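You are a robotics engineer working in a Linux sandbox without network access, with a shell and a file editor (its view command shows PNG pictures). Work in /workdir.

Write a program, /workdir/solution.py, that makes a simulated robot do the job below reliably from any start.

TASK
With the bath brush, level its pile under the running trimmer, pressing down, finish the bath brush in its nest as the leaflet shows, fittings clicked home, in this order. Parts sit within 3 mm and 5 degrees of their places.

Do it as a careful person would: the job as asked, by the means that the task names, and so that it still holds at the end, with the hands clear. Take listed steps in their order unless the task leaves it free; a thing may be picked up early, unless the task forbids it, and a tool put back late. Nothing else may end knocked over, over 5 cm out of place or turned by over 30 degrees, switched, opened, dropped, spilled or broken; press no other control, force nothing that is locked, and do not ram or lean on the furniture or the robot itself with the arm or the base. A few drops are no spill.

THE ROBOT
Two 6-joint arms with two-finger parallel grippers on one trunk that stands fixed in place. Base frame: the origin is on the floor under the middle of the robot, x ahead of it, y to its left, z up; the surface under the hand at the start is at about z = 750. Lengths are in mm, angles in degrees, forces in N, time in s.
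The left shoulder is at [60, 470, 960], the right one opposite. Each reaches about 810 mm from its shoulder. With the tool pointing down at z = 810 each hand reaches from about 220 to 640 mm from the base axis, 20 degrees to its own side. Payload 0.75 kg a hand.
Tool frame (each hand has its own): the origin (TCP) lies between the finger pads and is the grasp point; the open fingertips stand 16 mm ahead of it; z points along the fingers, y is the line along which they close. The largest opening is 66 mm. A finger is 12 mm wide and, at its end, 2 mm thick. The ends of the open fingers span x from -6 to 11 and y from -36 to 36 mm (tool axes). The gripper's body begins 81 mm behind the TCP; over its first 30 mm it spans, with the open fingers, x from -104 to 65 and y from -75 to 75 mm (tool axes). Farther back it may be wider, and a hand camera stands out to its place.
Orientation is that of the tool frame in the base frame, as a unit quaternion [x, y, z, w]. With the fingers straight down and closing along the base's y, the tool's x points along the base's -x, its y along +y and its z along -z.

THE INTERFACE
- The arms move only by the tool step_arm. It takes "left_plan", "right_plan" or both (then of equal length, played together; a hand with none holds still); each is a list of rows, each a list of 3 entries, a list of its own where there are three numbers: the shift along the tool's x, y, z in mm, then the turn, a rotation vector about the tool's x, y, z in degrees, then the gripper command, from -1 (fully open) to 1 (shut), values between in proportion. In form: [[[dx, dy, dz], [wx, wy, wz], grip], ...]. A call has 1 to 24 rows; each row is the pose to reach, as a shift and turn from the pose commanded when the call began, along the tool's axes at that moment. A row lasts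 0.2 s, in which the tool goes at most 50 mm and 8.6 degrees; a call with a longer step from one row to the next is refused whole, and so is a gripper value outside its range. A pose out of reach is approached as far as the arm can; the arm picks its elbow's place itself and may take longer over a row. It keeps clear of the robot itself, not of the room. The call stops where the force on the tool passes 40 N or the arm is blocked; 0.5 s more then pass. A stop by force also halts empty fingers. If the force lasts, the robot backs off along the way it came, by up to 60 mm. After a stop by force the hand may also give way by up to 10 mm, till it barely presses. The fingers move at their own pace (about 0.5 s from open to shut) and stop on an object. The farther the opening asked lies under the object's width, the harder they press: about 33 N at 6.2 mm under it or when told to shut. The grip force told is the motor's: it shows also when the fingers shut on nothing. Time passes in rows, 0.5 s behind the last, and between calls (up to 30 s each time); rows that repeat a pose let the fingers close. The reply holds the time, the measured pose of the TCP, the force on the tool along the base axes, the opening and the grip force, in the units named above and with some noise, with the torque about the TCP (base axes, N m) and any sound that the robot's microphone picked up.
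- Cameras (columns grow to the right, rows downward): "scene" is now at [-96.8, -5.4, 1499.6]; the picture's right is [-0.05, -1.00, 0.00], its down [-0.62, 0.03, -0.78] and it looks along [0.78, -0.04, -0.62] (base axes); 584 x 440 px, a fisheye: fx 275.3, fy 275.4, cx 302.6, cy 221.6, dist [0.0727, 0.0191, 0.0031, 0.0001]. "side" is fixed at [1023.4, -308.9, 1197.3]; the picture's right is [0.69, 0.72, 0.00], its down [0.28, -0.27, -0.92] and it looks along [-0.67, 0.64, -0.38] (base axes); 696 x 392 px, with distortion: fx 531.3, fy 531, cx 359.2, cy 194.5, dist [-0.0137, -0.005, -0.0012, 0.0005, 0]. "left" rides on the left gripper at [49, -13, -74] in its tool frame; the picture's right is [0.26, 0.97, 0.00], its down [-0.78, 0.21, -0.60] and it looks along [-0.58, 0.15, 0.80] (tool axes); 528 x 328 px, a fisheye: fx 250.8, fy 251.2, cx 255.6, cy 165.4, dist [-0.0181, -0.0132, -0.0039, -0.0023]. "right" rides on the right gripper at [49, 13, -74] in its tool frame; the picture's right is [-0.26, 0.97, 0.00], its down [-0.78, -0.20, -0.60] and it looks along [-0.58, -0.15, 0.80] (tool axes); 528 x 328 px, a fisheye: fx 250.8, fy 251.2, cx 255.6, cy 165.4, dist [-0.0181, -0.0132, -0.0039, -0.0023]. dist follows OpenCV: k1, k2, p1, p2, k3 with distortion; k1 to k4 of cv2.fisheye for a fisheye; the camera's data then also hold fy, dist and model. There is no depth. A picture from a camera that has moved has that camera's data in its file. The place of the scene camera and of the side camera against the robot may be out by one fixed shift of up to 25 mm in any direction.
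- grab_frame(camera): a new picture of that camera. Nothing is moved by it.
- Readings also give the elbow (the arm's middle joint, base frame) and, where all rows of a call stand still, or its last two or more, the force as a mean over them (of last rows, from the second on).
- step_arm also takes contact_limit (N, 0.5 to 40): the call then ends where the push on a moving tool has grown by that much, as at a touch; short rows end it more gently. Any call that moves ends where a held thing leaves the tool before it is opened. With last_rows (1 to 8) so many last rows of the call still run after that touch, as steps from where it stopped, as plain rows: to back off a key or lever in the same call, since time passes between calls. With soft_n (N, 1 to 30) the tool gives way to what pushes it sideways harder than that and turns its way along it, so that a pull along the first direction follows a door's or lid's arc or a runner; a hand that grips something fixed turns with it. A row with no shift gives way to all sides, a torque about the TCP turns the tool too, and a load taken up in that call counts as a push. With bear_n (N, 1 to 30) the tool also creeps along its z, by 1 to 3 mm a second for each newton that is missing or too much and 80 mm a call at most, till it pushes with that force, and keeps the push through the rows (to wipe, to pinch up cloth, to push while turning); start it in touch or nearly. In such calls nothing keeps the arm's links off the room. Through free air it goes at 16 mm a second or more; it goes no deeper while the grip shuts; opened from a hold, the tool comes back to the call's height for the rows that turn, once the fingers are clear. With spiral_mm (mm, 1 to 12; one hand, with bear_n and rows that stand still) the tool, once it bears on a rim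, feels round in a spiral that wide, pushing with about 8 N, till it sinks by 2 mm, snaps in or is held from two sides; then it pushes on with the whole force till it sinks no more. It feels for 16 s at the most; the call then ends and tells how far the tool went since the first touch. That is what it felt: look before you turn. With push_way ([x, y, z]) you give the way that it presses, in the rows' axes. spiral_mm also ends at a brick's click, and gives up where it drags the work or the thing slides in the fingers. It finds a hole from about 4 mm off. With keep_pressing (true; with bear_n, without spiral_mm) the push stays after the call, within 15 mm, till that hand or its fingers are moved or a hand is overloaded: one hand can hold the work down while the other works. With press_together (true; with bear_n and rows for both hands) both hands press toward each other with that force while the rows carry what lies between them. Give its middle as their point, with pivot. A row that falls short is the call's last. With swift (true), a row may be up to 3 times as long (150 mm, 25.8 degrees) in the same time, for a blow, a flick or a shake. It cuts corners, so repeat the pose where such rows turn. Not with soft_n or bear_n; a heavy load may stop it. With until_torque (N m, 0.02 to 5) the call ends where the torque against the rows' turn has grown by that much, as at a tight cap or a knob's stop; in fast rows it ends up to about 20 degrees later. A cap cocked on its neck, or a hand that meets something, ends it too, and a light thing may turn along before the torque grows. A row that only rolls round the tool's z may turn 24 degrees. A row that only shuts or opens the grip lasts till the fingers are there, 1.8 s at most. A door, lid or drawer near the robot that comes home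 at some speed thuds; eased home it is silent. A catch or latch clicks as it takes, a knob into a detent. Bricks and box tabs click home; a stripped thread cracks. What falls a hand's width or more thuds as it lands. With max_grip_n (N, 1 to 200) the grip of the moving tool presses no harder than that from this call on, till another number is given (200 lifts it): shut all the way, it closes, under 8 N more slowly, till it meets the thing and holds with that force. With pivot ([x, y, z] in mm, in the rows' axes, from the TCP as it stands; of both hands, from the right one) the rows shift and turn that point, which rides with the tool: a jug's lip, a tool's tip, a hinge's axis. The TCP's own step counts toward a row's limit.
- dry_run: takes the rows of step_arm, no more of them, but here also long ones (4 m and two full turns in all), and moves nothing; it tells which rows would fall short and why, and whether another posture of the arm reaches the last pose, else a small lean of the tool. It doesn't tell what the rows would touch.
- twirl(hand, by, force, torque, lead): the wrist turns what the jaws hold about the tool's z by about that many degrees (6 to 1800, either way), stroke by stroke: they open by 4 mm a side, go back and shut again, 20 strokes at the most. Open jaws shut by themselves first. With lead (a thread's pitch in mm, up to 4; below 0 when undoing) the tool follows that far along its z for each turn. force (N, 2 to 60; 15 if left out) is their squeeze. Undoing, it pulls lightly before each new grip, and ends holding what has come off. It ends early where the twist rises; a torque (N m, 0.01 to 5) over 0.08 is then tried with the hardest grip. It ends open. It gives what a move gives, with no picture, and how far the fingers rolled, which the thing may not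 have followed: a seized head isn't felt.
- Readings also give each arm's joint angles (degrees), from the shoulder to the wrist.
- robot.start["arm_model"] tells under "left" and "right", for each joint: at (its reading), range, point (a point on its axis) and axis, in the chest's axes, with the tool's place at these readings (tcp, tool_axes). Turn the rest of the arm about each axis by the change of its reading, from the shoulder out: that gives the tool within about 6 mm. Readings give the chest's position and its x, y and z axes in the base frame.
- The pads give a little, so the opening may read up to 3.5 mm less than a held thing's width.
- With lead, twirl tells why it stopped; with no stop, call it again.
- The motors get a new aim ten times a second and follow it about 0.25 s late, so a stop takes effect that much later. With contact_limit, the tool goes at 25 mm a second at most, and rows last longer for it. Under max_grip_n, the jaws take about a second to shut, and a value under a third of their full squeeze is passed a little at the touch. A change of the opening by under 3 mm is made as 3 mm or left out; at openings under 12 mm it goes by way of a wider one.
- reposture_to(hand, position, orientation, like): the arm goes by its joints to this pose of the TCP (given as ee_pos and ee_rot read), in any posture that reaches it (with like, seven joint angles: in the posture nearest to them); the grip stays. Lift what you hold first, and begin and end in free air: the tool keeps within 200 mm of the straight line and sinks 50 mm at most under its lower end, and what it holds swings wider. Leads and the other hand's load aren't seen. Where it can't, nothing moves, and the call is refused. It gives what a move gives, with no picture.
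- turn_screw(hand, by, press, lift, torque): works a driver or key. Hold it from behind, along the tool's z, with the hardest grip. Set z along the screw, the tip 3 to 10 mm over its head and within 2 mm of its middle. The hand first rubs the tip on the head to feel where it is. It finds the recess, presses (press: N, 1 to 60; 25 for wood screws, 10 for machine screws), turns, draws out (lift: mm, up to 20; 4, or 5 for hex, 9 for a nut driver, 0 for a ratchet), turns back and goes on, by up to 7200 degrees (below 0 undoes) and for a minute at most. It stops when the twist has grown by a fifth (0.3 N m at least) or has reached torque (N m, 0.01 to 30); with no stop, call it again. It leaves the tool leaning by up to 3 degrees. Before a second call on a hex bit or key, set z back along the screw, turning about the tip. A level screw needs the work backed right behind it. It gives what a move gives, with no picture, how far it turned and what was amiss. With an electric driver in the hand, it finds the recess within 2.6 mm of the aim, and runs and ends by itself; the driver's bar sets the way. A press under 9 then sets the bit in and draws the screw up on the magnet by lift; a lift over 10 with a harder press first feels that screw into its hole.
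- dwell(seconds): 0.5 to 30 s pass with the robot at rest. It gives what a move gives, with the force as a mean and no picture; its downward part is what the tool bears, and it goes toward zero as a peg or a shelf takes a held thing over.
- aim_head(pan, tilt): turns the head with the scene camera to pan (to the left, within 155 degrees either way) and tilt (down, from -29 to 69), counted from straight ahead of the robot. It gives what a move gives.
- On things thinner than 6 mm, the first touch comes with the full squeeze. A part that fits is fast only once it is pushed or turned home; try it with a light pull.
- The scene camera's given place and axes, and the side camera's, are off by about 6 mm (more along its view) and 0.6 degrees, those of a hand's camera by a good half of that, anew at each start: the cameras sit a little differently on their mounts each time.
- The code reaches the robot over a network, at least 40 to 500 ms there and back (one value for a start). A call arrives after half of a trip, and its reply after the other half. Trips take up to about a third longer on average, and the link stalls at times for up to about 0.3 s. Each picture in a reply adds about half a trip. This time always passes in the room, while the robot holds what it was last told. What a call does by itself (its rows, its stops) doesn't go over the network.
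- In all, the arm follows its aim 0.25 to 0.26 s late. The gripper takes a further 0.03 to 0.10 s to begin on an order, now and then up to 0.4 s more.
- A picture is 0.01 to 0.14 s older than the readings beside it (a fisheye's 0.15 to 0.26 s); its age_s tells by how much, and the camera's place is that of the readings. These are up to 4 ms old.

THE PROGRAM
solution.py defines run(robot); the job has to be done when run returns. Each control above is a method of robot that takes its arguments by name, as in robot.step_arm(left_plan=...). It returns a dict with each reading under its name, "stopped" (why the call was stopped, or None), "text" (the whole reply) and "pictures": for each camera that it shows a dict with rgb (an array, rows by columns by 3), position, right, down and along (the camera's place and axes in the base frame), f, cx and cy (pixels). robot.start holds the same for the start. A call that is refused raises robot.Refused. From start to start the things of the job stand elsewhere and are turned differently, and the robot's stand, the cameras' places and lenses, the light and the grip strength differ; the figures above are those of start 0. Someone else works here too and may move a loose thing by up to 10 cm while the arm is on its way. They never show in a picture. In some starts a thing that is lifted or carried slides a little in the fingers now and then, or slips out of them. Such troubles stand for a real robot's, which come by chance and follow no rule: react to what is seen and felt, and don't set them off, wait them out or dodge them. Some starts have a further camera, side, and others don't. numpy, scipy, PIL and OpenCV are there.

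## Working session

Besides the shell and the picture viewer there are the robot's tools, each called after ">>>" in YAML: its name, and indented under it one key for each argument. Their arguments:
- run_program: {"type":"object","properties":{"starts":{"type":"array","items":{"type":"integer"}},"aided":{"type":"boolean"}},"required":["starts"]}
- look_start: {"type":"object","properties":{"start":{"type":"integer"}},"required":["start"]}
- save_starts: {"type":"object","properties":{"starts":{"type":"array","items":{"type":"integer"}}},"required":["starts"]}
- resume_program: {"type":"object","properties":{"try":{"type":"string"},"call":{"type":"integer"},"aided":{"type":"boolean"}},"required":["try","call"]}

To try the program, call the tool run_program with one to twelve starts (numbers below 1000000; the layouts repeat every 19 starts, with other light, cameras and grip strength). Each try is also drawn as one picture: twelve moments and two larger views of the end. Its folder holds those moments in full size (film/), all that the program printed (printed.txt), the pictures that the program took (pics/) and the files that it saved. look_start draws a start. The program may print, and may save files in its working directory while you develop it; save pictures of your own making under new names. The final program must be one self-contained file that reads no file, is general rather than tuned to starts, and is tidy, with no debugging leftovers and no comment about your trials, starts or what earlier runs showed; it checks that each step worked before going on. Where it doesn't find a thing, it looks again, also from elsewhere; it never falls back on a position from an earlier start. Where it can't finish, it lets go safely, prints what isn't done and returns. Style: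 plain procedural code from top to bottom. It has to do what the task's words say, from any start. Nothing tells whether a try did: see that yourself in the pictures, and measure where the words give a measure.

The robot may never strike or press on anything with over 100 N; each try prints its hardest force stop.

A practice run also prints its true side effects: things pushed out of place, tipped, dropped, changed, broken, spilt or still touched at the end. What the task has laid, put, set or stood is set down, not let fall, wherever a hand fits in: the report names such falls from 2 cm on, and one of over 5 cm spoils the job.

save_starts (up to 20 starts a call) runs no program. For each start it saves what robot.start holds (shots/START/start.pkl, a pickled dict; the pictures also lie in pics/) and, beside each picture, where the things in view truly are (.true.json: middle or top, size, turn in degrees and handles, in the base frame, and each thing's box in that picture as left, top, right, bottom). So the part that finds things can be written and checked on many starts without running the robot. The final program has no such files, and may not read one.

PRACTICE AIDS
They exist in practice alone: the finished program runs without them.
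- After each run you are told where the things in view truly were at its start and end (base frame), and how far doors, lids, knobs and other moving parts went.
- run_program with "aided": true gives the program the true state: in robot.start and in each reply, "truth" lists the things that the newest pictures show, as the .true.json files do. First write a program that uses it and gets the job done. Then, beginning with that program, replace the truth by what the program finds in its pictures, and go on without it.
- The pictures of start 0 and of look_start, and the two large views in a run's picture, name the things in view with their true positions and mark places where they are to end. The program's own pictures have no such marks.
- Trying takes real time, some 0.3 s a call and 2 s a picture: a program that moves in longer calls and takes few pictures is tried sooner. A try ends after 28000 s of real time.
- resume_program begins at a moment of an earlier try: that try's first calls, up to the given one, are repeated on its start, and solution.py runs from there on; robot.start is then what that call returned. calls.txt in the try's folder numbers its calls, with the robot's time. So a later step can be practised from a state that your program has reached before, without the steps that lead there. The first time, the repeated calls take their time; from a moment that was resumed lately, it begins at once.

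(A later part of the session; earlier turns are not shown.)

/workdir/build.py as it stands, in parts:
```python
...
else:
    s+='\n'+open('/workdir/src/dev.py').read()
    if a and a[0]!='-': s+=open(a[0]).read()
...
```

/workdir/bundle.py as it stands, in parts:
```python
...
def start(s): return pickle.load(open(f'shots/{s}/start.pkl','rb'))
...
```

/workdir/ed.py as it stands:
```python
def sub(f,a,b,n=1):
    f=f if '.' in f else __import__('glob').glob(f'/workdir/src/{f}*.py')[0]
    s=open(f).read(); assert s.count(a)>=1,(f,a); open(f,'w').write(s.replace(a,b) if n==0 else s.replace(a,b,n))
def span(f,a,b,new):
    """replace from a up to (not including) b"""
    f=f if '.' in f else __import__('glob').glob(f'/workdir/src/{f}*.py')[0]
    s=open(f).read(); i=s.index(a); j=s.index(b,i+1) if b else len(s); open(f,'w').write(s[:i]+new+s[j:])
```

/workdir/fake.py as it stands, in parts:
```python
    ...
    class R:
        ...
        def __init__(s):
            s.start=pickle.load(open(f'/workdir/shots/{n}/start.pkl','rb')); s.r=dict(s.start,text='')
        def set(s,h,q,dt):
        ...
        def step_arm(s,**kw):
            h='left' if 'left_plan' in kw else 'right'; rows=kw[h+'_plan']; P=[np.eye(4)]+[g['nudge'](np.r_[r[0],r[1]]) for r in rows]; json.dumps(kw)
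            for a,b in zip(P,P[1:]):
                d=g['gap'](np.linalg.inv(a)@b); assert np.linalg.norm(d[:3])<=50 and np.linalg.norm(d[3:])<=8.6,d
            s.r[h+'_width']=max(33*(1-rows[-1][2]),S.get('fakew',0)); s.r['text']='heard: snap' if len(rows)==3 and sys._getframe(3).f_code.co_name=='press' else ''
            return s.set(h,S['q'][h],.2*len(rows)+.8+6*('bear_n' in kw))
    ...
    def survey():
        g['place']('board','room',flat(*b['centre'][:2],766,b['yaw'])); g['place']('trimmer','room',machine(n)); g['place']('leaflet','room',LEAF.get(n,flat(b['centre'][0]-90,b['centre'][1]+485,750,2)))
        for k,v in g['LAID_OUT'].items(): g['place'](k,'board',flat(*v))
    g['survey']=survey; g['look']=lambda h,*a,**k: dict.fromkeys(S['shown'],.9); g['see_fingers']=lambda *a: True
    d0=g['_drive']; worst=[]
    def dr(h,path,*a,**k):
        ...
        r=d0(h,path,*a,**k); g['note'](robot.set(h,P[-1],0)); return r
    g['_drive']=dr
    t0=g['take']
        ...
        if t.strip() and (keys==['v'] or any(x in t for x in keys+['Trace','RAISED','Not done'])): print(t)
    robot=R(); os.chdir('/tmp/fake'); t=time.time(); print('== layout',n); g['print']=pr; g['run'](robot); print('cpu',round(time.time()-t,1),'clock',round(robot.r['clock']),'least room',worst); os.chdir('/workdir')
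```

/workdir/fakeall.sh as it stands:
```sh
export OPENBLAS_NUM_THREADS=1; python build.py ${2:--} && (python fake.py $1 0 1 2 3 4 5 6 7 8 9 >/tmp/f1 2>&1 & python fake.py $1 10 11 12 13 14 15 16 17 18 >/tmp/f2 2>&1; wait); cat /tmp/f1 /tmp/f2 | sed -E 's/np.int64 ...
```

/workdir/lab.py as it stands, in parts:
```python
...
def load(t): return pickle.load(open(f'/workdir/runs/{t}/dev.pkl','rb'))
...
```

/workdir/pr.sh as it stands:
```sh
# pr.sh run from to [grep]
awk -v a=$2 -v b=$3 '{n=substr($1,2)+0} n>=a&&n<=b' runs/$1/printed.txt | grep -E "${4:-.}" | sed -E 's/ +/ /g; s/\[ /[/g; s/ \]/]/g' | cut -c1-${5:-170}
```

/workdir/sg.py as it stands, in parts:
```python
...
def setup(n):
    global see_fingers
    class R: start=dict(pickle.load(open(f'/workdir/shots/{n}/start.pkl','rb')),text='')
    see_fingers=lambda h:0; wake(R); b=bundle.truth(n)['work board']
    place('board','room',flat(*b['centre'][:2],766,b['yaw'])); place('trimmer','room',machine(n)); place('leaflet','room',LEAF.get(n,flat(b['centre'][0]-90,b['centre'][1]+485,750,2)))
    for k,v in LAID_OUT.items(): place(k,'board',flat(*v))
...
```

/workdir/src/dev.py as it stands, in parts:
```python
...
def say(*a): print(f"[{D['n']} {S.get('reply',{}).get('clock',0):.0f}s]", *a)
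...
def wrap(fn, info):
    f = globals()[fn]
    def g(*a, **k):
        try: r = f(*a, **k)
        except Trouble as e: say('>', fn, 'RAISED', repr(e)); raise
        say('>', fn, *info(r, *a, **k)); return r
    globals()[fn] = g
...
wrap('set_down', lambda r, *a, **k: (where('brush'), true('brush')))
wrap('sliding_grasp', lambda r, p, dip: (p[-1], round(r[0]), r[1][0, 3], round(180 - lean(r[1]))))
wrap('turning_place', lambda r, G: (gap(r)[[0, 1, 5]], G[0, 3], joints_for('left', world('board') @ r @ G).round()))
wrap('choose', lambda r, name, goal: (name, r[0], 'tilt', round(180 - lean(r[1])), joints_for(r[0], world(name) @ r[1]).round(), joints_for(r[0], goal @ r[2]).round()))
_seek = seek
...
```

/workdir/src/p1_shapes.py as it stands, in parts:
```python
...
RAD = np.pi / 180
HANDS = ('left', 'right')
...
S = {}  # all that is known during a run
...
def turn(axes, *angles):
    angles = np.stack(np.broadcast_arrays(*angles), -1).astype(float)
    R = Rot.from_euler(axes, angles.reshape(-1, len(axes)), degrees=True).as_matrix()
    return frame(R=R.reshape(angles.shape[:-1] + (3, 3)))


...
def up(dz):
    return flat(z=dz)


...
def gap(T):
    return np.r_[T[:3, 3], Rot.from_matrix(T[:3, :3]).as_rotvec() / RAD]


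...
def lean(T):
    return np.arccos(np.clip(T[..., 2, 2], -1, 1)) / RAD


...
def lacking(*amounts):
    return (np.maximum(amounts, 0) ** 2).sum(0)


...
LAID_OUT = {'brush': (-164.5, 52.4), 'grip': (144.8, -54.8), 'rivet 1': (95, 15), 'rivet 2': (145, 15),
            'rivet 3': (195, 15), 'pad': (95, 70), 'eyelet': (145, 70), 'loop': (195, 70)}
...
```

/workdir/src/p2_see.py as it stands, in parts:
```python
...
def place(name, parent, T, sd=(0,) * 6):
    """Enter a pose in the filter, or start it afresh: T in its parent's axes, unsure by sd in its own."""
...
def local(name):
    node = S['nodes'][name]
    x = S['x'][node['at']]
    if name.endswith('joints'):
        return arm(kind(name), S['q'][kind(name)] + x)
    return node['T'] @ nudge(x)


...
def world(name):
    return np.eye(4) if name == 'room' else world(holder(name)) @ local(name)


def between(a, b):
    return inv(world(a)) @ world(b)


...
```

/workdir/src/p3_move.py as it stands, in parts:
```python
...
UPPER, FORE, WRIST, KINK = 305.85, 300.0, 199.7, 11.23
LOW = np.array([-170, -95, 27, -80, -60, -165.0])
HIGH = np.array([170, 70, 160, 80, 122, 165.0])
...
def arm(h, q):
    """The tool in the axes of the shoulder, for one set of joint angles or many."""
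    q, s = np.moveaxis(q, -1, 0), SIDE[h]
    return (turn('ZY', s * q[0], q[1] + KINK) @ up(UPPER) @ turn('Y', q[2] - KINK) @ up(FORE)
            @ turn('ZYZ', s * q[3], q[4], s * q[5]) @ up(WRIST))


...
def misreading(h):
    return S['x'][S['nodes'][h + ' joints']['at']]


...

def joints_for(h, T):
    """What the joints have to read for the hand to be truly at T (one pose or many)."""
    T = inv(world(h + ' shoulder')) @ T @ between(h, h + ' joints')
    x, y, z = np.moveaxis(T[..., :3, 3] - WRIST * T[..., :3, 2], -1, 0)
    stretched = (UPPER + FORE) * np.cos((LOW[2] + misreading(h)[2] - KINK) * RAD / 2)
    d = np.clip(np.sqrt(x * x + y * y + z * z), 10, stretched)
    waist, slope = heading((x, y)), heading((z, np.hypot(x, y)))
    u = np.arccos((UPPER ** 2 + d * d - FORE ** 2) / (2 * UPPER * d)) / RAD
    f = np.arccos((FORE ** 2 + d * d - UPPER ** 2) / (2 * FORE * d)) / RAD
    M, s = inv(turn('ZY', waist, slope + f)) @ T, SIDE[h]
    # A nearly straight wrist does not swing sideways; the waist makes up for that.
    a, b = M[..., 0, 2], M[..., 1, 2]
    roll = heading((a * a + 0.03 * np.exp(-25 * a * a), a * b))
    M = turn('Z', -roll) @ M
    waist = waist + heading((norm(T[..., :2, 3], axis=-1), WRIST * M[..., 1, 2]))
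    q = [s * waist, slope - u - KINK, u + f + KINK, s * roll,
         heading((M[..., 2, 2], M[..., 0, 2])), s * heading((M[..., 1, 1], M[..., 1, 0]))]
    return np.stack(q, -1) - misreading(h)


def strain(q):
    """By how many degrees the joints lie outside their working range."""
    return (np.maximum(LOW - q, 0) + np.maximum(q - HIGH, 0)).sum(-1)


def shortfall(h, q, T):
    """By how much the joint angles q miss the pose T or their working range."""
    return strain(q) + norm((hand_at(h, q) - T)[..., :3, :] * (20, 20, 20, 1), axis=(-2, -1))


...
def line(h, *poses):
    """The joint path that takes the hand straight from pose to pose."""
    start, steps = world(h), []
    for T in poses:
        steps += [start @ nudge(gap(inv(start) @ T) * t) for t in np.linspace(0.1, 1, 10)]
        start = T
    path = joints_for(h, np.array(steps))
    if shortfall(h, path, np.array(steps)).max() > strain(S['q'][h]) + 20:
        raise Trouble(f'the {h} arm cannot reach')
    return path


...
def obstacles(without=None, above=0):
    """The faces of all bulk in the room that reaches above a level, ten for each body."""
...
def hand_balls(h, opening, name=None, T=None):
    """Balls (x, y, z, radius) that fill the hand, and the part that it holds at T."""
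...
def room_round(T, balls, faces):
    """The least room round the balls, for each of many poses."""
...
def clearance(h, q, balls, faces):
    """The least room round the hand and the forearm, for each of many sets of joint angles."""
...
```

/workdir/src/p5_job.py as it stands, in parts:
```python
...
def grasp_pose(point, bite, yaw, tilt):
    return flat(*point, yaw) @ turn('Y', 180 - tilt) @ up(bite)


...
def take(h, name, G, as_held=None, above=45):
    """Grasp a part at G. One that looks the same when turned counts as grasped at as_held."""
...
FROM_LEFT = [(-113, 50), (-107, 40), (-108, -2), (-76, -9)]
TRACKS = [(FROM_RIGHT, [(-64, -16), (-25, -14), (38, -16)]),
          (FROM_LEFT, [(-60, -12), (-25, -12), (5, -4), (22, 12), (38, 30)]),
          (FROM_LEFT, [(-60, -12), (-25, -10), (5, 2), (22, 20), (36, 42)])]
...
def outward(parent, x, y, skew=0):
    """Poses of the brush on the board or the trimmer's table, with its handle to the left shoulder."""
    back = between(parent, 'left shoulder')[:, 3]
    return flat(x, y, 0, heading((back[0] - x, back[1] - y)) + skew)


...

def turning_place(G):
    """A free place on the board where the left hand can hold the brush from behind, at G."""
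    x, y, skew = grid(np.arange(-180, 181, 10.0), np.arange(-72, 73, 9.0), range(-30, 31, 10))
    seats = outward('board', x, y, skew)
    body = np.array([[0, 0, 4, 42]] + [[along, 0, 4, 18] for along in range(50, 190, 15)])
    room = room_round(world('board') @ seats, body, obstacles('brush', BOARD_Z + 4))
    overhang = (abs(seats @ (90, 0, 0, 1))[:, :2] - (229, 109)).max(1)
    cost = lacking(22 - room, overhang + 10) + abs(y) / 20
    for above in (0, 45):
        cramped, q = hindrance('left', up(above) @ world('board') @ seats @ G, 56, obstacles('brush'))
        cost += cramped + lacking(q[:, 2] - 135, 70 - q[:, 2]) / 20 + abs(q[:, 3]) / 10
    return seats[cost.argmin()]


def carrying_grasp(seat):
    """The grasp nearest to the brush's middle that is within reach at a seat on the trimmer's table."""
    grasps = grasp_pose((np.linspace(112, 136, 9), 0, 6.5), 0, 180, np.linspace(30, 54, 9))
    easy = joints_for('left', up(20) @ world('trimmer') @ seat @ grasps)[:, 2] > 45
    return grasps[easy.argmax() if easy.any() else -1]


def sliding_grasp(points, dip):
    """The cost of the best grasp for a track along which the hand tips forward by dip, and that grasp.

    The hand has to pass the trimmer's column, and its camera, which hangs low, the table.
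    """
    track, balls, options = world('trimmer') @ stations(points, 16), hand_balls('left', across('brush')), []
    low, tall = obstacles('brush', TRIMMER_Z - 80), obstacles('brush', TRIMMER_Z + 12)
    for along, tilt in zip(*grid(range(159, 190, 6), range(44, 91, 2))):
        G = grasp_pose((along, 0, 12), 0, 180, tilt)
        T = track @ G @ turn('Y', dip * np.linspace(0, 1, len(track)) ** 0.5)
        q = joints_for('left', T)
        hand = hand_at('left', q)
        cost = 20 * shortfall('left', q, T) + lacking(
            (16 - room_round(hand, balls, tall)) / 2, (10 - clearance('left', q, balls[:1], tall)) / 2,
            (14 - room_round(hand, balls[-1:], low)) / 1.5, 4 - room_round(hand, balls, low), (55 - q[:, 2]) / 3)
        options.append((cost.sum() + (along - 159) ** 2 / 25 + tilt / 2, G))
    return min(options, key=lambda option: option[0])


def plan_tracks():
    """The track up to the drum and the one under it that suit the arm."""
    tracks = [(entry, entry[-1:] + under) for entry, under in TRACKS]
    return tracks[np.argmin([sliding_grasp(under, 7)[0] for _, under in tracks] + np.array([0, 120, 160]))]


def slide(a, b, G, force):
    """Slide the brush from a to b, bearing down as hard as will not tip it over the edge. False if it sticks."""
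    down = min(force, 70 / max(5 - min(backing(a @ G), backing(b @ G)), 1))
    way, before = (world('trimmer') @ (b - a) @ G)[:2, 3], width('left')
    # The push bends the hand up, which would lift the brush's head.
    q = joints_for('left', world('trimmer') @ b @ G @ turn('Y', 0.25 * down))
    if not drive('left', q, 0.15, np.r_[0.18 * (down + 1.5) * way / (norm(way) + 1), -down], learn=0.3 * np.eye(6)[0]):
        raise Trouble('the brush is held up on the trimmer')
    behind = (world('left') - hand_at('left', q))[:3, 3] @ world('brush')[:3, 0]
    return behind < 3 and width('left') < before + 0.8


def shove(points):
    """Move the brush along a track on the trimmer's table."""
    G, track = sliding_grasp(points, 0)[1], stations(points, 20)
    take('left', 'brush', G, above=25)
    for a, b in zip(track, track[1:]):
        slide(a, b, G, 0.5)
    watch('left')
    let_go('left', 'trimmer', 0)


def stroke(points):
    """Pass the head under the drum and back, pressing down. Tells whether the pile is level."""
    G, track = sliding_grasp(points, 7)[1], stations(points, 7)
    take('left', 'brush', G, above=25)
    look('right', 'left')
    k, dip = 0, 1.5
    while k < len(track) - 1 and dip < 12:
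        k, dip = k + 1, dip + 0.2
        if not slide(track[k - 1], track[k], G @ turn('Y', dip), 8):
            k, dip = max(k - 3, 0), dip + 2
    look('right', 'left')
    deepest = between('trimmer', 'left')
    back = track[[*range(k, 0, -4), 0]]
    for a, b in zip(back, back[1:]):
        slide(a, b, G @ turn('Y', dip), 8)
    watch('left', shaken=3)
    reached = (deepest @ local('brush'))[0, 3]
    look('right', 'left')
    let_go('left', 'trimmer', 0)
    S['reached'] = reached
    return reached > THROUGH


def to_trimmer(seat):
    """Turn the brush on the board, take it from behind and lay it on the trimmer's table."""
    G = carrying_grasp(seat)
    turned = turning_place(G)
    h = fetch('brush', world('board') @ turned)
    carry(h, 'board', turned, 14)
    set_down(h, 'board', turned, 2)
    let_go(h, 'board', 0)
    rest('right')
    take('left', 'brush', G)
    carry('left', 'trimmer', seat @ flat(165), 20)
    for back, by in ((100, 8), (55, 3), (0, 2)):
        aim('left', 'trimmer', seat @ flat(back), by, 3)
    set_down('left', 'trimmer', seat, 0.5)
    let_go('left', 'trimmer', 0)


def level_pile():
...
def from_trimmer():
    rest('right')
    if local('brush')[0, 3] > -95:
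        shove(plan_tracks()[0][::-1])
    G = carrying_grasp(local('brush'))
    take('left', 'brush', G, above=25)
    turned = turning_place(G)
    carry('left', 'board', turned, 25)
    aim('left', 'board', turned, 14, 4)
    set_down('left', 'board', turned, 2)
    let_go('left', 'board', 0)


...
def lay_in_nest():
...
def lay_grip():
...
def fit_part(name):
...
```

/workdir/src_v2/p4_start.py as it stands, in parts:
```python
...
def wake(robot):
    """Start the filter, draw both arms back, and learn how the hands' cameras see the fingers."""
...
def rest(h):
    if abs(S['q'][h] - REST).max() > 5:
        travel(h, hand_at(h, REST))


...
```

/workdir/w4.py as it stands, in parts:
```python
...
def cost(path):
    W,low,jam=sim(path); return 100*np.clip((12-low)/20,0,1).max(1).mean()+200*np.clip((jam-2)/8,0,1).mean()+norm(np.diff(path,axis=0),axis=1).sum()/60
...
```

```bash
cd /workdir && python - <<'EOF'
import sys; sys.path.insert(0,'/workdir')
from ed import *
span('p5','def plan_tracks','def slide','''def tracks():
    """The track up to the drum and the one under it: the first pair that the arm can follow to its end."""
    shoulder = between('trimmer', 'left shoulder')[:2, 3]
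    entry, under = next((pair for pair in TRACKS if norm(pair[1][-1] - shoulder) < 992), TRACKS[-1])
    return S.setdefault('tracks', (entry, entry[-1:] + under))


''')
sub('p5','plan_tracks()','tracks()',0)
sub('p5','''"""The cost of the best grasp for a track along which the hand tips forward by dip, and that grasp.''','''"""The best grasp for a track along which the hand tips forward by dip.''')
sub('p5','''tilt / 2, G))
    return min(options, key=lambda option: option[0])
''','''tilt / 2, G))
    return min(options, key=lambda option: option[0])[1]
''')
sub('p5','sliding_grasp(points, 0)[1]','sliding_grasp(points, 0)'); sub('p5','sliding_grasp(points, 7)[1]','sliding_grasp(points, 6)')
sub('p5','grasp_pose((along, 0, 12), 0, 180, tilt)','grasp_pose((along, 0, 11), 0, 180, tilt)')
sub('p5','(16 - room_round(hand, balls, tall)) / 2','(12 - room_round(hand, balls, tall)) / 2')
sub('p5','(-25, -14), (38, -16)])','(-25, -13), (5, -13), (38, -19)])')
span('/workdir/src/dev.py',"wrap('sliding_grasp'","wrap('turning_place'","wrap('sliding_grasp', lambda r, p, dip: (p[-1], r[0, 3], round(180 - lean(r))))\n")
EOF
cat > fk.sh <<'EOF'
bash fakeall.sh $1 $2 | cut -c1-260 | awk -v N=${N:-4} '/layout/{printf "\n%s: ",$3;n=0;next} /^\[/{n++; if(n<=N){$1=$2=$3=$4="";printf "%s |",$0}; next} {printf " %s",substr($0,1,W)}' W=${W:-260} | sed -E 's/ +/ /g; s/\[ /[/g; s/ \]/]/g' | head -${H:-20}
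EOF
sed -i "s/'least room',worst/'room',min(worst,key=lambda w:w[1],default='')/" fake.py; N=2 bash fk.sh sliding_grasp
```

```text
0: -76, -23 159.0 48 | 38, -19 189.0 78 | Trace File "solution.py", line 1331, in stand_in raise Troublef'the {name} does not go into its hole' Trouble: the rivet 1 does not go into its hole cpu 6.1 clock 367 room 50, 7
1: -76, -23 159.0 44 | 38, -19 189.0 84 | Trace File "solution.py", line 1331, in stand_in raise Troublef'the {name} does not go into its hole' Trouble: the rivet 1 does not go into its hole cpu 6.5 clock 368 room 58, 0
2: -76, -23 159.0 54 | 38, -19 189.0 86 | Trace File "solution.py", line 1331, in stand_in raise Troublef'the {name} does not go into its hole' Trouble: the rivet 1 does not go into its hole cpu 6.4 clock 374 room 59, -3
3: -76, -23 159.0 48 | 38, -19 189.0 84 | Trace File "solution.py", line 1331, in stand_in raise Troublef'the {name} does not go into its hole' Trouble: the rivet 1 does not go into its hole cpu 6.3 clock 366 room 59, 0
4: -76, -23 159.0 48 | 38, -19 189.0 84 | Trace File "solution.py", line 1331, in stand_in raise Troublef'the {name} does not go into its hole' Trouble: the rivet 1 does not go into its hole cpu 6.1 clock 366 room 59, 0
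5: -76, -9 171.0 68 | 36, 42 189.0 90 | Trace File "solution.py", line 1206, in level_pile raise Trouble'the pile is not level' Trouble: the pile is not level cpu 5.3 clock 277 room 55, -13
6: -76, -23 159.0 62 | 38, -19 189.0 84 | Trace File "solution.py", line 1331, in stand_in raise Troublef'the {name} does not go into its hole' Trouble: the rivet 1 does not go into its hole cpu 7.3 clock 369 room 59, -3
7: -76, -9 159.0 66 | 38, 30 189.0 86 | Trace File "solution.py", line 1331, in stand_in raise Troublef'the {name} does not go into its hole' Trouble: the rivet 1 does not go into its hole cpu 7.5 clock 375 room 59, -7
8: -76, -23 159.0 48 | 38, -19 189.0 84 | Trace File "solution.py", line 1331, in stand_in raise Troublef'the {name} does not go into its hole' Trouble: the rivet 1 does not go into its hole cpu 7.2 clock 375 room 59, 0
9: -76, -23 159.0 44 | 38, -19 183.0 80 | Trace File "solution.py", line 1331, in stand_in raise Troublef'the {name} does not go into its hole' Trouble: the rivet 1 does not go into its hole cpu 6.2 clock 362 room 57, 3
10: -76, -9 159.0 66 | 38, 30 189.0 86 | Trace File "solution.py", line 1331, in stand_in raise Troublef'the {name} does not go into its hole' Trouble: the rivet 1 does not go into its hole cpu 6.4 clock 373 room 59, -8
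11: -76, -23 159.0 54 | 38, -19 189.0 82 | Trace File "solution.py", line 1331, in stand_in raise Troublef'the {name} does not go into its hole' Trouble: the rivet 1 does not go into its hole cpu 6.2 clock 365 room 59, 3
12: -76, -23 159.0 48 | 38, -19 189.0 74 | Trace File "solution.py", line 1331, in stand_in raise Troublef'the {name} does not go into its hole' Trouble: the rivet 1 does not go into its hole cpu 6.3 clock 367 room 58, -2
13: -76, -23 159.0 44 | 38, -19 183.0 80 | Trace File "solution.py", line 1331, in stand_in raise Troublef'the {name} does not go into its hole' Trouble: the rivet 1 does not go into its hole cpu 6.2 clock 362 room 57, 3
14: -76, -23 159.0 54 | 38, -19 183.0 86 | Trace File "solution.py", line 1331, in stand_in raise Troublef'the {name} does not go into its hole' Trouble: the rivet 1 does not go into its hole cpu 6.1 clock 367 room 58, -3
15: -76, -23 159.0 44 | 38, -19 183.0 80 | Trace File "solution.py", line 1331, in stand_in raise Troublef'the {name} does not go into its hole' Trouble: the rivet 1 does not go into its hole cpu 5.9 clock 345 room 57, 3
16: -76, -23 159.0 48 | 38, -19 189.0 84 | Trace File "solution.py", line 1331, in stand_in raise Troublef'the {name} does not go into its hole' Trouble: the rivet 1 does not go into its hole cpu 6.9 clock 365 room 59, 0
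17: -76, -23 159.0 64 | 38, -19 189.0 88 | Trace File "solution.py", line 1331, in stand_in raise Troublef'the {name} does not go into its hole' Trouble: the rivet 1 does not go into its hole cpu 6.8 clock 358 room 15, -14
18: -76, -23 159.0 54 | 38, -19 189.0 82 | Trace File "solution.py", line 1331, in stand_in raise Troublef'the {name} does not go into its hole' Trouble: the rivet 1 does not go into its hole cpu 7.0 clock 371 room 52, 4
```

```bash
cd /workdir && sed -i "s/d0=g\['_drive'\]/d0=g['follow']/; s/g\['_drive'\]=dr/g['follow']=dr/" fake.py && W=70 bash fk.sh none; python fake.py v 17 | sed -n '2,14p' | sed -E 's/ +/ /g' | cut -c1-150 | grep -v look; python fake.py stroke 5 | cut -c1-100 | head -2;  python fake.py slide 5 | sed -n '24,28p' | sed -E 's/ +/ /g'; python -c "
import pickle; m=pickle.load(open('shots/0/start.pkl','rb'))['arm_model']['left']; print([j['range'] for j in m['joints']] if 'joints' in m else m)"
```

```text
0: RAISED Trouble'the rivet 1 has not clicked home' | Trace File "solution.py", line 1380, in fit_part raise Troublef'the {n cpu 6.0 clock 321 room 50, 7
1: RAISED Trouble'the rivet 1 has not clicked home' | Trace File "solution.py", line 1380, in fit_part raise Troublef'the {n cpu 6.5 clock 321 room 58, 0
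2: RAISED Trouble'the rivet 1 has not clicked home' | Trace File "solution.py", line 1380, in fit_part raise Troublef'the {n cpu 6.3 clock 329 room 59, -3
3: RAISED Trouble'the rivet 1 has not clicked home' | Trace File "solution.py", line 1380, in fit_part raise Troublef'the {n cpu 7.1 clock 320 room 59, 0
4: RAISED Trouble'the rivet 1 has not clicked home' | Trace File "solution.py", line 1380, in fit_part raise Troublef'the {n cpu 7.0 clock 319 room 59, 0
5: Trace File "solution.py", line 1206, in level_pile raise Trouble'the p cpu 6.1 clock 277 room 55, -13
6: RAISED Trouble'the rivet 1 has not clicked home' | Trace File "solution.py", line 1380, in fit_part raise Troublef'the {n cpu 6.9 clock 324 room 57, -3
7: RAISED Trouble'the rivet 1 has not clicked home' | Trace File "solution.py", line 1380, in fit_part raise Troublef'the {n cpu 7.3 clock 329 room 60, -8
8: RAISED Trouble'the rivet 1 has not clicked home' | Trace File "solution.py", line 1380, in fit_part raise Troublef'the {n cpu 6.8 clock 331 room 59, 0
9: RAISED Trouble'the rivet 1 has not clicked home' | Trace File "solution.py", line 1380, in fit_part raise Troublef'the {n cpu 6.6 clock 312 room 57, 2
10: RAISED Trouble'the rivet 1 has not clicked home' | Trace File "solution.py", line 1380, in fit_part raise Troublef'the {n cpu 6.2 clock 330 room 59, -8
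11: RAISED Trouble'the rivet 1 has not clicked home' | Trace File "solution.py", line 1380, in fit_part raise Troublef'the {n cpu 6.1 clock 320 room 59, 2
12: RAISED Trouble'the rivet 1 has not clicked home' | Trace File "solution.py", line 1380, in fit_part raise Troublef'the {n cpu 6.2 clock 323 room 59, -3
13: RAISED Trouble'the rivet 1 has not clicked home' | Trace File "solution.py", line 1380, in fit_part raise Troublef'the {n cpu 6.7 clock 312 room 57, 2
14: RAISED Trouble'the rivet 1 has not clicked home' | Trace File "solution.py", line 1380, in fit_part raise Troublef'the {n cpu 7.2 clock 323 room 58, -4
15: RAISED Trouble'the rivet 1 has not clicked home' | Trace File "solution.py", line 1380, in fit_part raise Troublef'the {n cpu 6.7 clock 301 room 57, 2
16: RAISED Trouble'the rivet 1 has not clicked home' | Trace File "solution.py", line 1380, in fit_part raise Troublef'the {n cpu 6.7 clock 319 room 59, 0
17: RAISED Trouble'the rivet 1 has not clicked home' | Trace File "solution.py", line 1380, in fit_part raise Troublef'the {n cpu 6.9 clock 314 room 15, -14
18: RAISED Trouble'the rivet 1 has not clicked home' | Trace File "solution.py", line 1380, in fit_part raise Troublef'the {n cpu 6.8 clock 323 room 52, 4[0 0s] > turning_place [-180. 45. 18.8] 133.0 [ 71. 44. 95. -0. -10. -0.]
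[0 0s] > choose brush right tilt 0 [ 55. 28. 107. 0. 45. -35.] [ 56. 25. 114. 0. 42. -53.]
[2 4s] drive l [ 114 260 1100] miss [ 0. -0. 0.] F [ 0 0 -1] w 66.0 q [ 75 -30 108 0 95 30]
[4 10s] drive r [ 292 -140 816] miss [0. 0. 0.] F [1 1 0] w 56.0 q [ 55 23 105 0 52 -35]
[5 11s] drive r [ 292 -140 775] miss [0. 0. 0.] F [1 1 0] w 56.0 q [ 55 28 107 0 46 -35]
[6 13s] drive r [ 292 -141 771] miss [ 0. -0. -0.] F [1 1 0] w 56.0 q [ 55 28 107 0 45 -35]
[7 14s] jaws (0,) {} 34 0.0 moved [-0. 0. 0.]
[7 14s] > take right brush in hand [78. 0. 5. 0. 0. -0.] w 34 
[8 16s] drive r [ 292 -141 793] miss [ 0. -0. 0.] F [1 1 0] w 34 q [ 55 25 106 0 48 -35]
[9 19s] drive r [ 274 -160 785] miss [0. 0. 0.] F [1 1 0] w 34 q [ 56 23 113 0 44 -53]
[9 19s] > carry brush in hand [78. -0. 5. 0. 0. 0.] 
[10 21s] drive r [ 274 -160 771] miss [0. 0. 0.] F [1 1 0] w 34 q [ 56 25 114 0 42 -53] push [ 0 0 -2]
[10 21s] > set_down [-14.9 99.8 0. -0. -0. 18.8] 
== layout 5
[71 158s] > stroke False 27.5 
[62 137s] > slide True [29. 31.] 84.9 [ 22.1 34.1 -23.8] [ 1 1 -1] 34 
[63 139s] > slide True [32. 36.] 84.7 [ 24.8 40.2 -24.6] [ 1 1 -1] 34 
[64 140s] > slide True [36. 42.] 84.5 [ 27.5 46.2 -25.4] [ 1 1 -1] 34 
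[65 143s] > slide True [21. 19.] 84.5 [ 15.3 22.7 -25. ] [ 1 1 -1] 34 
[66 145s] > slide True [2. 1.] 84.5 [ -0.4 2.4 -24.6] [ 1 1 -1] 34 
{'at': [33.28, -4.13, 0.0, 103.79, -0.05, 81.51, 33.16], 'range': [[-175.0, 175.0], [-104.0, 70.0], [0.0, 0.0], [2.0, 178.0], [-175.0, 175.0], [-105.0, 126.0], [-175.0, 175.0]], 'point': [[60.0, 470.0, -48.0], [60.0, 470.0, 0.0], [60.0, 470.0, 0.0], [91.6, 449.3, 303.5], [256.4, 341.1, 269.9], [338.9, 287.0, 253.1], [337.1, 288.3, 148.4]], 'axis': [[0.0, 0.0, -1.0], [0.5487, 0.836, 0.0], [0.0, 0.0, 0.0], [0.5487, 0.836, 0.0], [-0.8242, 0.5409, 0.1679], [0.5488, 0.836, 0.0009], [0.0167, -0.012, 0.9998]], 'slides': [False, False, False, False, False, False, False], 'tcp': [335.6, 289.4, 53.4], 'tool_axes': [[-0.9999, 0.0014, 0.016], [0.0016, 0.9999, 0.012], [-0.0159, 0.012, -0.9998]]}
```

```bash
cd /workdir && python - <<'EOF'
import sys; sys.path.insert(0,'/workdir')
from ed import *
sub('p3','LOW = np.array([-170, -95, 27,','LOW = np.array([-170, -95, 19,')
sub('p5','''    behind = (world('left')''','''    # The brush stays flat and pivots in the fingers.
    node = S['nodes']['brush']
    node['T'] = turn('Y', -world('brush')[2, 0] / RAD) @ node['T']
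    behind = (world('left')''')
sub('/workdir/fake.py',"sys._getframe(3).f_code.co_name=='press'","any(f.name=='click_home' for f in __import__('traceback').extract_stack())")
EOF
cat > /tmp/t.py <<'EOF'
import sys; sys.path.insert(0,'/workdir')
__name__='x'; exec(open('sg.py').read())
for n in (17,15,5,7,10,14,6):
    setup(n); G=carrying_grasp(outward('trimmer',*tracks()[0][0])); s=turning_place(G); print(n,G[0,3],gap(s)[[0,1,5]].round(),world('board')[:2,3],end=' ')
    keep=list(S['shown']); balls=hand_balls('left',56); balls=balls[balls[:,2]<-45]
    for a in (0,45):
      q=joints_for('left',up(a)@world('board')@s@G)[None]
      for o in ([],['board'],['leaflet'],['trimmer']):
        S['shown']=o; print(o and o[0][0] or 'r',round(clearance('left',q,balls,obstacles())[0]),end=' ')
      print('|',end=' ')
    print(q.round()); S.clear()
EOF
python /tmp/t.py
```

```text
17 133.0 [-180.   45.   19.] [344. -54.] r -14 b -14 l -14 t -14 | r 8 b 8 l 8 t 8 | [[71. 38. 96.  0. -4. -0.]]
15 112.0 [-180.   45.   -8.] [315. 112.] r 36 b 32 l 36 t 36 | r 53 b 53 l 53 t 53 | [[ 54.  25. 107.  41.  33. -78.]]
5 136.0 [  20.   72. -134.] [397. -58.] r 28 b 6 l 28 t 28 | r 64 b 50 l 64 t 64 | [[ 61.  31. 112.  41. -21. -29.]]
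7 136.0 [ -20.   36. -117.] [398.  27.] r 12 b 12 l 12 t 12 | r 27 b 27 l 27 t 27 | [[ 69.  22. 132.  60. -37. -27.]]
10 136.0 [   0.   45. -121.] [394.  13.] r 16 b 14 l 16 t 16 | r 28 b 28 l 28 t 28 | [[ 69.  24. 127.  61. -35. -31.]]
14 127.0 [   0.   27. -148.] [366. -29.] r 35 b 21 l 35 t 35 | r 39 b 39 l 39 t 39 | [[ 56.  20. 126.  -0. -11.   0.]]
6 130.0 [  20.   54. -128.] [394.  68.] r 38 b 19 l 38 t 38 | r 50 b 50 l 50 t 50 | [[ 57.  18. 133.  40. -22. -24.]]
```

```bash
cd /workdir && bash pr.sh 043_start245 0 56 "turning|drive l|take" 150 | tail -9; cat > /tmp/t.py <<'EOF'
import sys; sys.path.insert(0,'/workdir')
__name__='x'; exec(open('sg.py').read())
import inspect
src=open('src/p5_job.py').read(); i=src.index('def turning_place'); exec(src[i:src.index('def carrying_grasp')].replace('return seats[cost.argmin()]','return seats[cost.argmin()],cost.min()'))
for n in (17,5,7,10):
    setup(n); seat=outward('trimmer',*tracks()[0][0]); print(n)
    for al,t in ((133,51),(136,54),(125,60),(115,66),(145,45),(150,40),(136,62)):
        G=grasp_pose((al,0,6.5),0,180,t); s,c=turning_place(G); print('  ',al,t,round(c),gap(s)[[0,1,5]].round(),joints_for('left',world('board')@s@G).round(),joints_for('left',up(20)@world('trimmer')@seat@G)[2].round())
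    S.clear()
EOF
python /tmp/t.py
```

```text
[42 63s] drive l [317 -105 814] miss [-0.4 -0.6 -1.1] F [-5 8 3] w 56.0 q [54 46 76 68 39 -88]
[44 65s] drive l [311 -102 771] miss [-0.3 -1.6 0.9] F [0 -2 4] w 56.0 q [54 50 77 72 35 -95]
[46 67s] drive l [310 -103 771] miss [0.1 -3.1 5.5] F [-2 2 7] w 56.0 q [54 50 77 72 35 -94]
[47 69s] drive l [311 -103 771] miss [0.3 -2.8 5.3] F [-1 0 7] w 56.0 q [54 50 77 72 36 -95]
[48 71s] drive l [311 -103 771] miss [1.2 -2.8 5.] F [0 -1 7] w 56.0 q [54 50 77 72 35 -95]
[50 72s] > take left brush in hand [129.5 -0.4 3.9 70.4 -0.8 164.] w 34.0 TRUE [302 -158 789] yaw 79.0 tilt 0 est-true [1.8 4. 0.2]
[51 76s] drive l [310 -101 786] miss [-1.7 0.8 -4.1] F [3 -6 -7] w 33.8 q [54 48 77 68 36 -90]
[54 84s] drive l [519 207 1009] miss [0.4 1.5 -3.6] F [8 -4 -2] w 33.8 q [27 5 104 10 23 -4]
[56 86s] drive l [545 189 993] miss [-0.3 -0.2 -3.1] F [-8 4 -4] w 33.8 q [27 11 98 12 21 -4]
17
   133 51 271 [-180.   45.   19.] [ 71.  44.  95.  -0. -10.  -0.] 48.0
   136 54 164 [-150.   45.   10.] [ 63.  41. 103. -39. -22.  26.] 55.0
   125 60 137 [-170.   54.    8.] [ 65.  46.  99. -34. -27.  22.] 59.0
   115 66 248 [-180.   45.    9.] [ 64.  50.  94. -29. -33.  18.] 61.0
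   145 45 60 [-180.   63.  -13.] [ 56.  50.  78.  61.  36. -93.] 43.0
   150 40 19 [-180.   72.  -13.] [ 57.  49.  76.  51.  36. -84.] 32.0
   136 62 164 [-150.   54.    9.] [ 63.  43. 107. -29. -34.  16.] 66.0
5
   133 51 209 [  20.   72. -134.] [ 60.  38. 109.  39. -21. -26.] 21.0
   136 54 179 [  20.   72. -134.] [ 61.  38. 111.  34. -26. -21.] 36.0
   125 60 93 [  10.   54. -125.] [ 70.  42. 109.  54. -39. -27.] 42.0
   115 66 140 [  10.   54. -125.] [ 70.  45. 108.  48. -46. -22.] 46.0
   145 45 226 [  20.   45. -146.] [ 55.  33. 114.  -0. -12.   0.] 19.0
   150 40 85 [  10.   72. -174.] [ 35.  40.  95.  61.  32. -98.] 19.0
   136 62 55 [  10.   72. -124.] [ 69.  42. 109.  52. -41. -25.] 52.0
7
   133 51 76 [ -20.   36. -117.] [ 68.  30. 130.  55. -37. -21.] 44.0
   136 54 33 [ -20.   36. -117.] [ 69.  31. 131.  52. -42. -18.] 51.0
   125 60 17 [ -10.   72. -115.] [ 65.  36. 124.  49. -46. -17.] 55.0
   115 66 83 [ -10.   63. -115.] [ 67.  40. 124.  45. -54. -12.] 58.0
   145 45 88 [  20.   72. -137.] [ 49.  28. 125.  -0. -19.   0.] 37.0
   150 40 88 [  20.   72. -137.] [ 49.  27. 124.  -0. -11.   0.] 22.0
   136 62 64 [   0.   72. -115.] [ 67.  37. 125.  49. -49. -15.] 62.0
10
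   133 51 104 [  20.   72. -130.] [ 58.  32. 123.  32. -28. -17.] 44.0
   136 54 61 [   0.   45. -121.] [ 69.  33. 126.  54. -39. -22.] 51.0
   125 60 19 [  10.   72. -120.] [ 67.  38. 120.  50. -44. -20.] 55.0
   115 66 93 [  10.   72. -120.] [ 67.  41. 119.  46. -51. -16.] 58.0
   145 45 226 [  20.   72. -130.] [ 58.  30. 122.  39. -20. -24.] 37.0
   150 40 243 [  20.   54. -142.] [ 51.  26. 125.  -0. -11.   0.] 22.0
   136 62 66 [  10.   72. -120.] [ 68.  38. 122.  49. -48. -17.] 62.0
```

```bash
cd /workdir && python - <<'EOF'
import sys; sys.path.insert(0,'/workdir')
from ed import *
sub('p3','''def joints_for(h, T):
    """What the joints have to read for the hand to be truly at T (one pose or many)."""
    T = inv(world(h + ' shoulder')) @ T @ between(h, h + ' joints')
''','''def posture(h, T):
    """The joint angles that bring the tool to T, in the axes of the shoulder, or near it."""
''')
sub('p3','0.03 * np.exp(-25 * a * a)','0.03 * np.exp(-25 * (a * a + b * b))')
sub('p3','''    return np.stack(q, -1) - misreading(h)
''','''    return np.stack(q, -1)


def joints_for(h, T):
    """What the joints have to read for the hand to be truly at T (one pose or many)."""
    T = inv(world(h + ' shoulder')) @ T @ between(h, h + ' joints')
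    T[..., 3] += (T - arm(h, posture(h, T)))[..., 3]
    return posture(h, T) - misreading(h)
''')
sub('p5','''"""A free place on the board where the left hand can hold the brush from behind, at G."""''','''"""The cost of the best place on the board for the left hand to hold the brush at G, and that place."""''')
sub('p5','return seats[cost.argmin()]','return cost.min(), seats[cost.argmin()]')
span('p5','def carrying_grasp','def sliding_grasp','''def carrying_grasp(seat):
    """A grasp from behind that is within reach at a seat on the trimmer's table, and its turning place."""
    options = []
    for tilt in (30, 38, 46, 53, 60):
        grasps = grasp_pose((np.arange(112, 141, 2), 0, 6.5), 0, 180, tilt)
        elbow = joints_for('left', up(20) @ world('trimmer') @ seat @ grasps)[:, 2]
        effort = 2 * grasps[:, 0, 3] + 2 * lacking(46 - elbow) + tilt / 2
        cost, turned = turning_place(grasps[effort.argmin()])
        options.append((cost + effort.min(), grasps[effort.argmin()], turned))
    return min(options, key=lambda option: option[0])[1:]


''')
sub('p5','''    G = carrying_grasp(seat)
    turned = turning_place(G)
''','''    G, turned = carrying_grasp(seat)
''')
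sub('p5','''    G = carrying_grasp(local('brush'))
    take('left', 'brush', G, above=25)
    turned = turning_place(G)
''','''    G, turned = carrying_grasp(local('brush'))
    take('left', 'brush', G, above=25)
''')
span('/workdir/src/dev.py',"wrap('turning_place'","wrap('choose'","wrap('carrying_grasp', lambda r, s: (r[0][0, 3], round(180 - lean(r[0])), gap(r[1])[[0, 1, 5]].round(), joints_for('left', world('board') @ r[1] @ r[0]).round()[2:5]))\n")
EOF
N=1 W=100 bash fk.sh carrying_grasp
```

```text
0: 112.0 46 [0. 72. -117.] [138. 29. -30.] | cpu 11.6 clock 469 room 50, 7
1: 112.0 30 [10. 45. -174.] [122. 61. 25.] | cpu 11.0 clock 462 room 58, 0
2: 112.0 53 [0. 63. -119.] [127. 53. -38.] | cpu 11.3 clock 463 room 59, -3
3: 112.0 46 [0. 63. -119.] [132. 58. -31.] | cpu 11.6 clock 470 room 59, 0
4: 112.0 46 [0. 63. -119.] [135. 57. -32.] | cpu 11.5 clock 466 room 59, 0
5: 130.0 60 [10. 54. -125.] [110. 54. -39.] | cpu 11.1 clock 463 room 54, -12
6: 112.0 53 [-10. 45. -117.] [131. 51. -40.] | cpu 10.7 clock 477 room 59, -5
7: 112.0 60 [-10. 54. -116.] [124. 48. -46.] | cpu 10.1 clock 458 room 60, -8
8: 112.0 46 [10. 72. -122.] [124. 63. -28.] | cpu 10.3 clock 468 room 60, 0
9: 112.0 30 [10. 63. -166.] [131. 69. 24.] | cpu 9.9 clock 455 room 57, 2
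10: 112.0 60 [0. 54. -121.] [122. 49. -44.] | cpu 11.0 clock 458 room 59, -8
11: 112.0 53 [10. 72. -120.] [132. 27. -36.] | cpu 11.1 clock 473 room 59, 2
12: 112.0 53 [10. 72. -120.] [125. 53. -37.] | cpu 11.2 clock 454 room 59, -3
13: 112.0 30 [10. 63. -166.] [132. 70. 24.] | cpu 11.0 clock 458 room 57, 2
14: 112.0 53 [-20. 72. -164.] [118. -57. -34.] | cpu 11.3 clock 458 room 58, -4
15: 112.0 30 [-180. 45. -8.] [108. 49. 28.] | cpu 10.3 clock 433 room 57, 2
16: 112.0 46 [-10. 54. -115.] [134. 57. -32.] | cpu 10.7 clock 466 room 59, 0
17: 122.0 53 [-180. 54. -12.] [75. 78. 36.] | cpu 10.2 clock 467 room 59, -7
18: 112.0 46 [0. 72. -117.] [140. 29. -31.] | cpu 10.3 clock 458 room 52, 4
```

```bash
cd /workdir && python - <<'EOF'
import sys; sys.path.insert(0,'/workdir')
from ed import *
sub('p5',"lacking(q[:, 2] - 135, 70 - q[:, 2]) / 20 + abs(q[:, 3]) / 10","lacking(q[:, 2] - 135, 70 - q[:, 2], 3 * (abs(q[:, 3]) - 62)) / 20 + abs(q[:, 3]) / 10")
sub('p3',"    if shortfall(h, path, np.array(steps)).max() > strain(S['q'][h]) + 20:\n","    jump = abs(np.diff(path, axis=0, prepend=[S['q'][h]])).max()\n    if jump > 90 or shortfall(h, path, np.array(steps)).max() > strain(S['q'][h]) + 20:\n")
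EOF
cat > xf.py <<'EOF'
def trial(robot):
    wake(robot); survey(); S['variant'] = sum(map(ord, os.getcwd()[-1])) % 2
    try: level_pile()
    except Trouble as e:
        if 'not level' not in str(e): raise
    lay_in_nest(); lay_grip()
    for name in list(LAID_OUT)[2:]:
        try: fit_part(name)
        except Trouble as e:
            if 'clicked' not in str(e): raise
    lay_in_nest()
    for h in HANDS: rest(h)
    say('END')
EOF
N=1 W=100 bash fk.sh carrying_grasp xf.py | grep -E "^(17|9|13|14|5):"
```

```text
5: 130.0 60 [10. 54. -125.] [110. 54. -39.] | cpu 10.7 clock 489 room 54, -12
9: 112.0 30 [10. 72. -165.] [130. 68. 24.] | cpu 9.5 clock 486 room 57, 2
13: 112.0 30 [10. 72. -165.] [130. 68. 24.] | cpu 11.1 clock 484 room 57, 2
14: 112.0 53 [-20. 72. -164.] [118. -57. -34.] | cpu 10.6 clock 485 room 58, -4
17: 140.0 46 [-180. 54. -12.] [76. 63. 36.] | cpu 9.9 clock 492 room 58, -7
```

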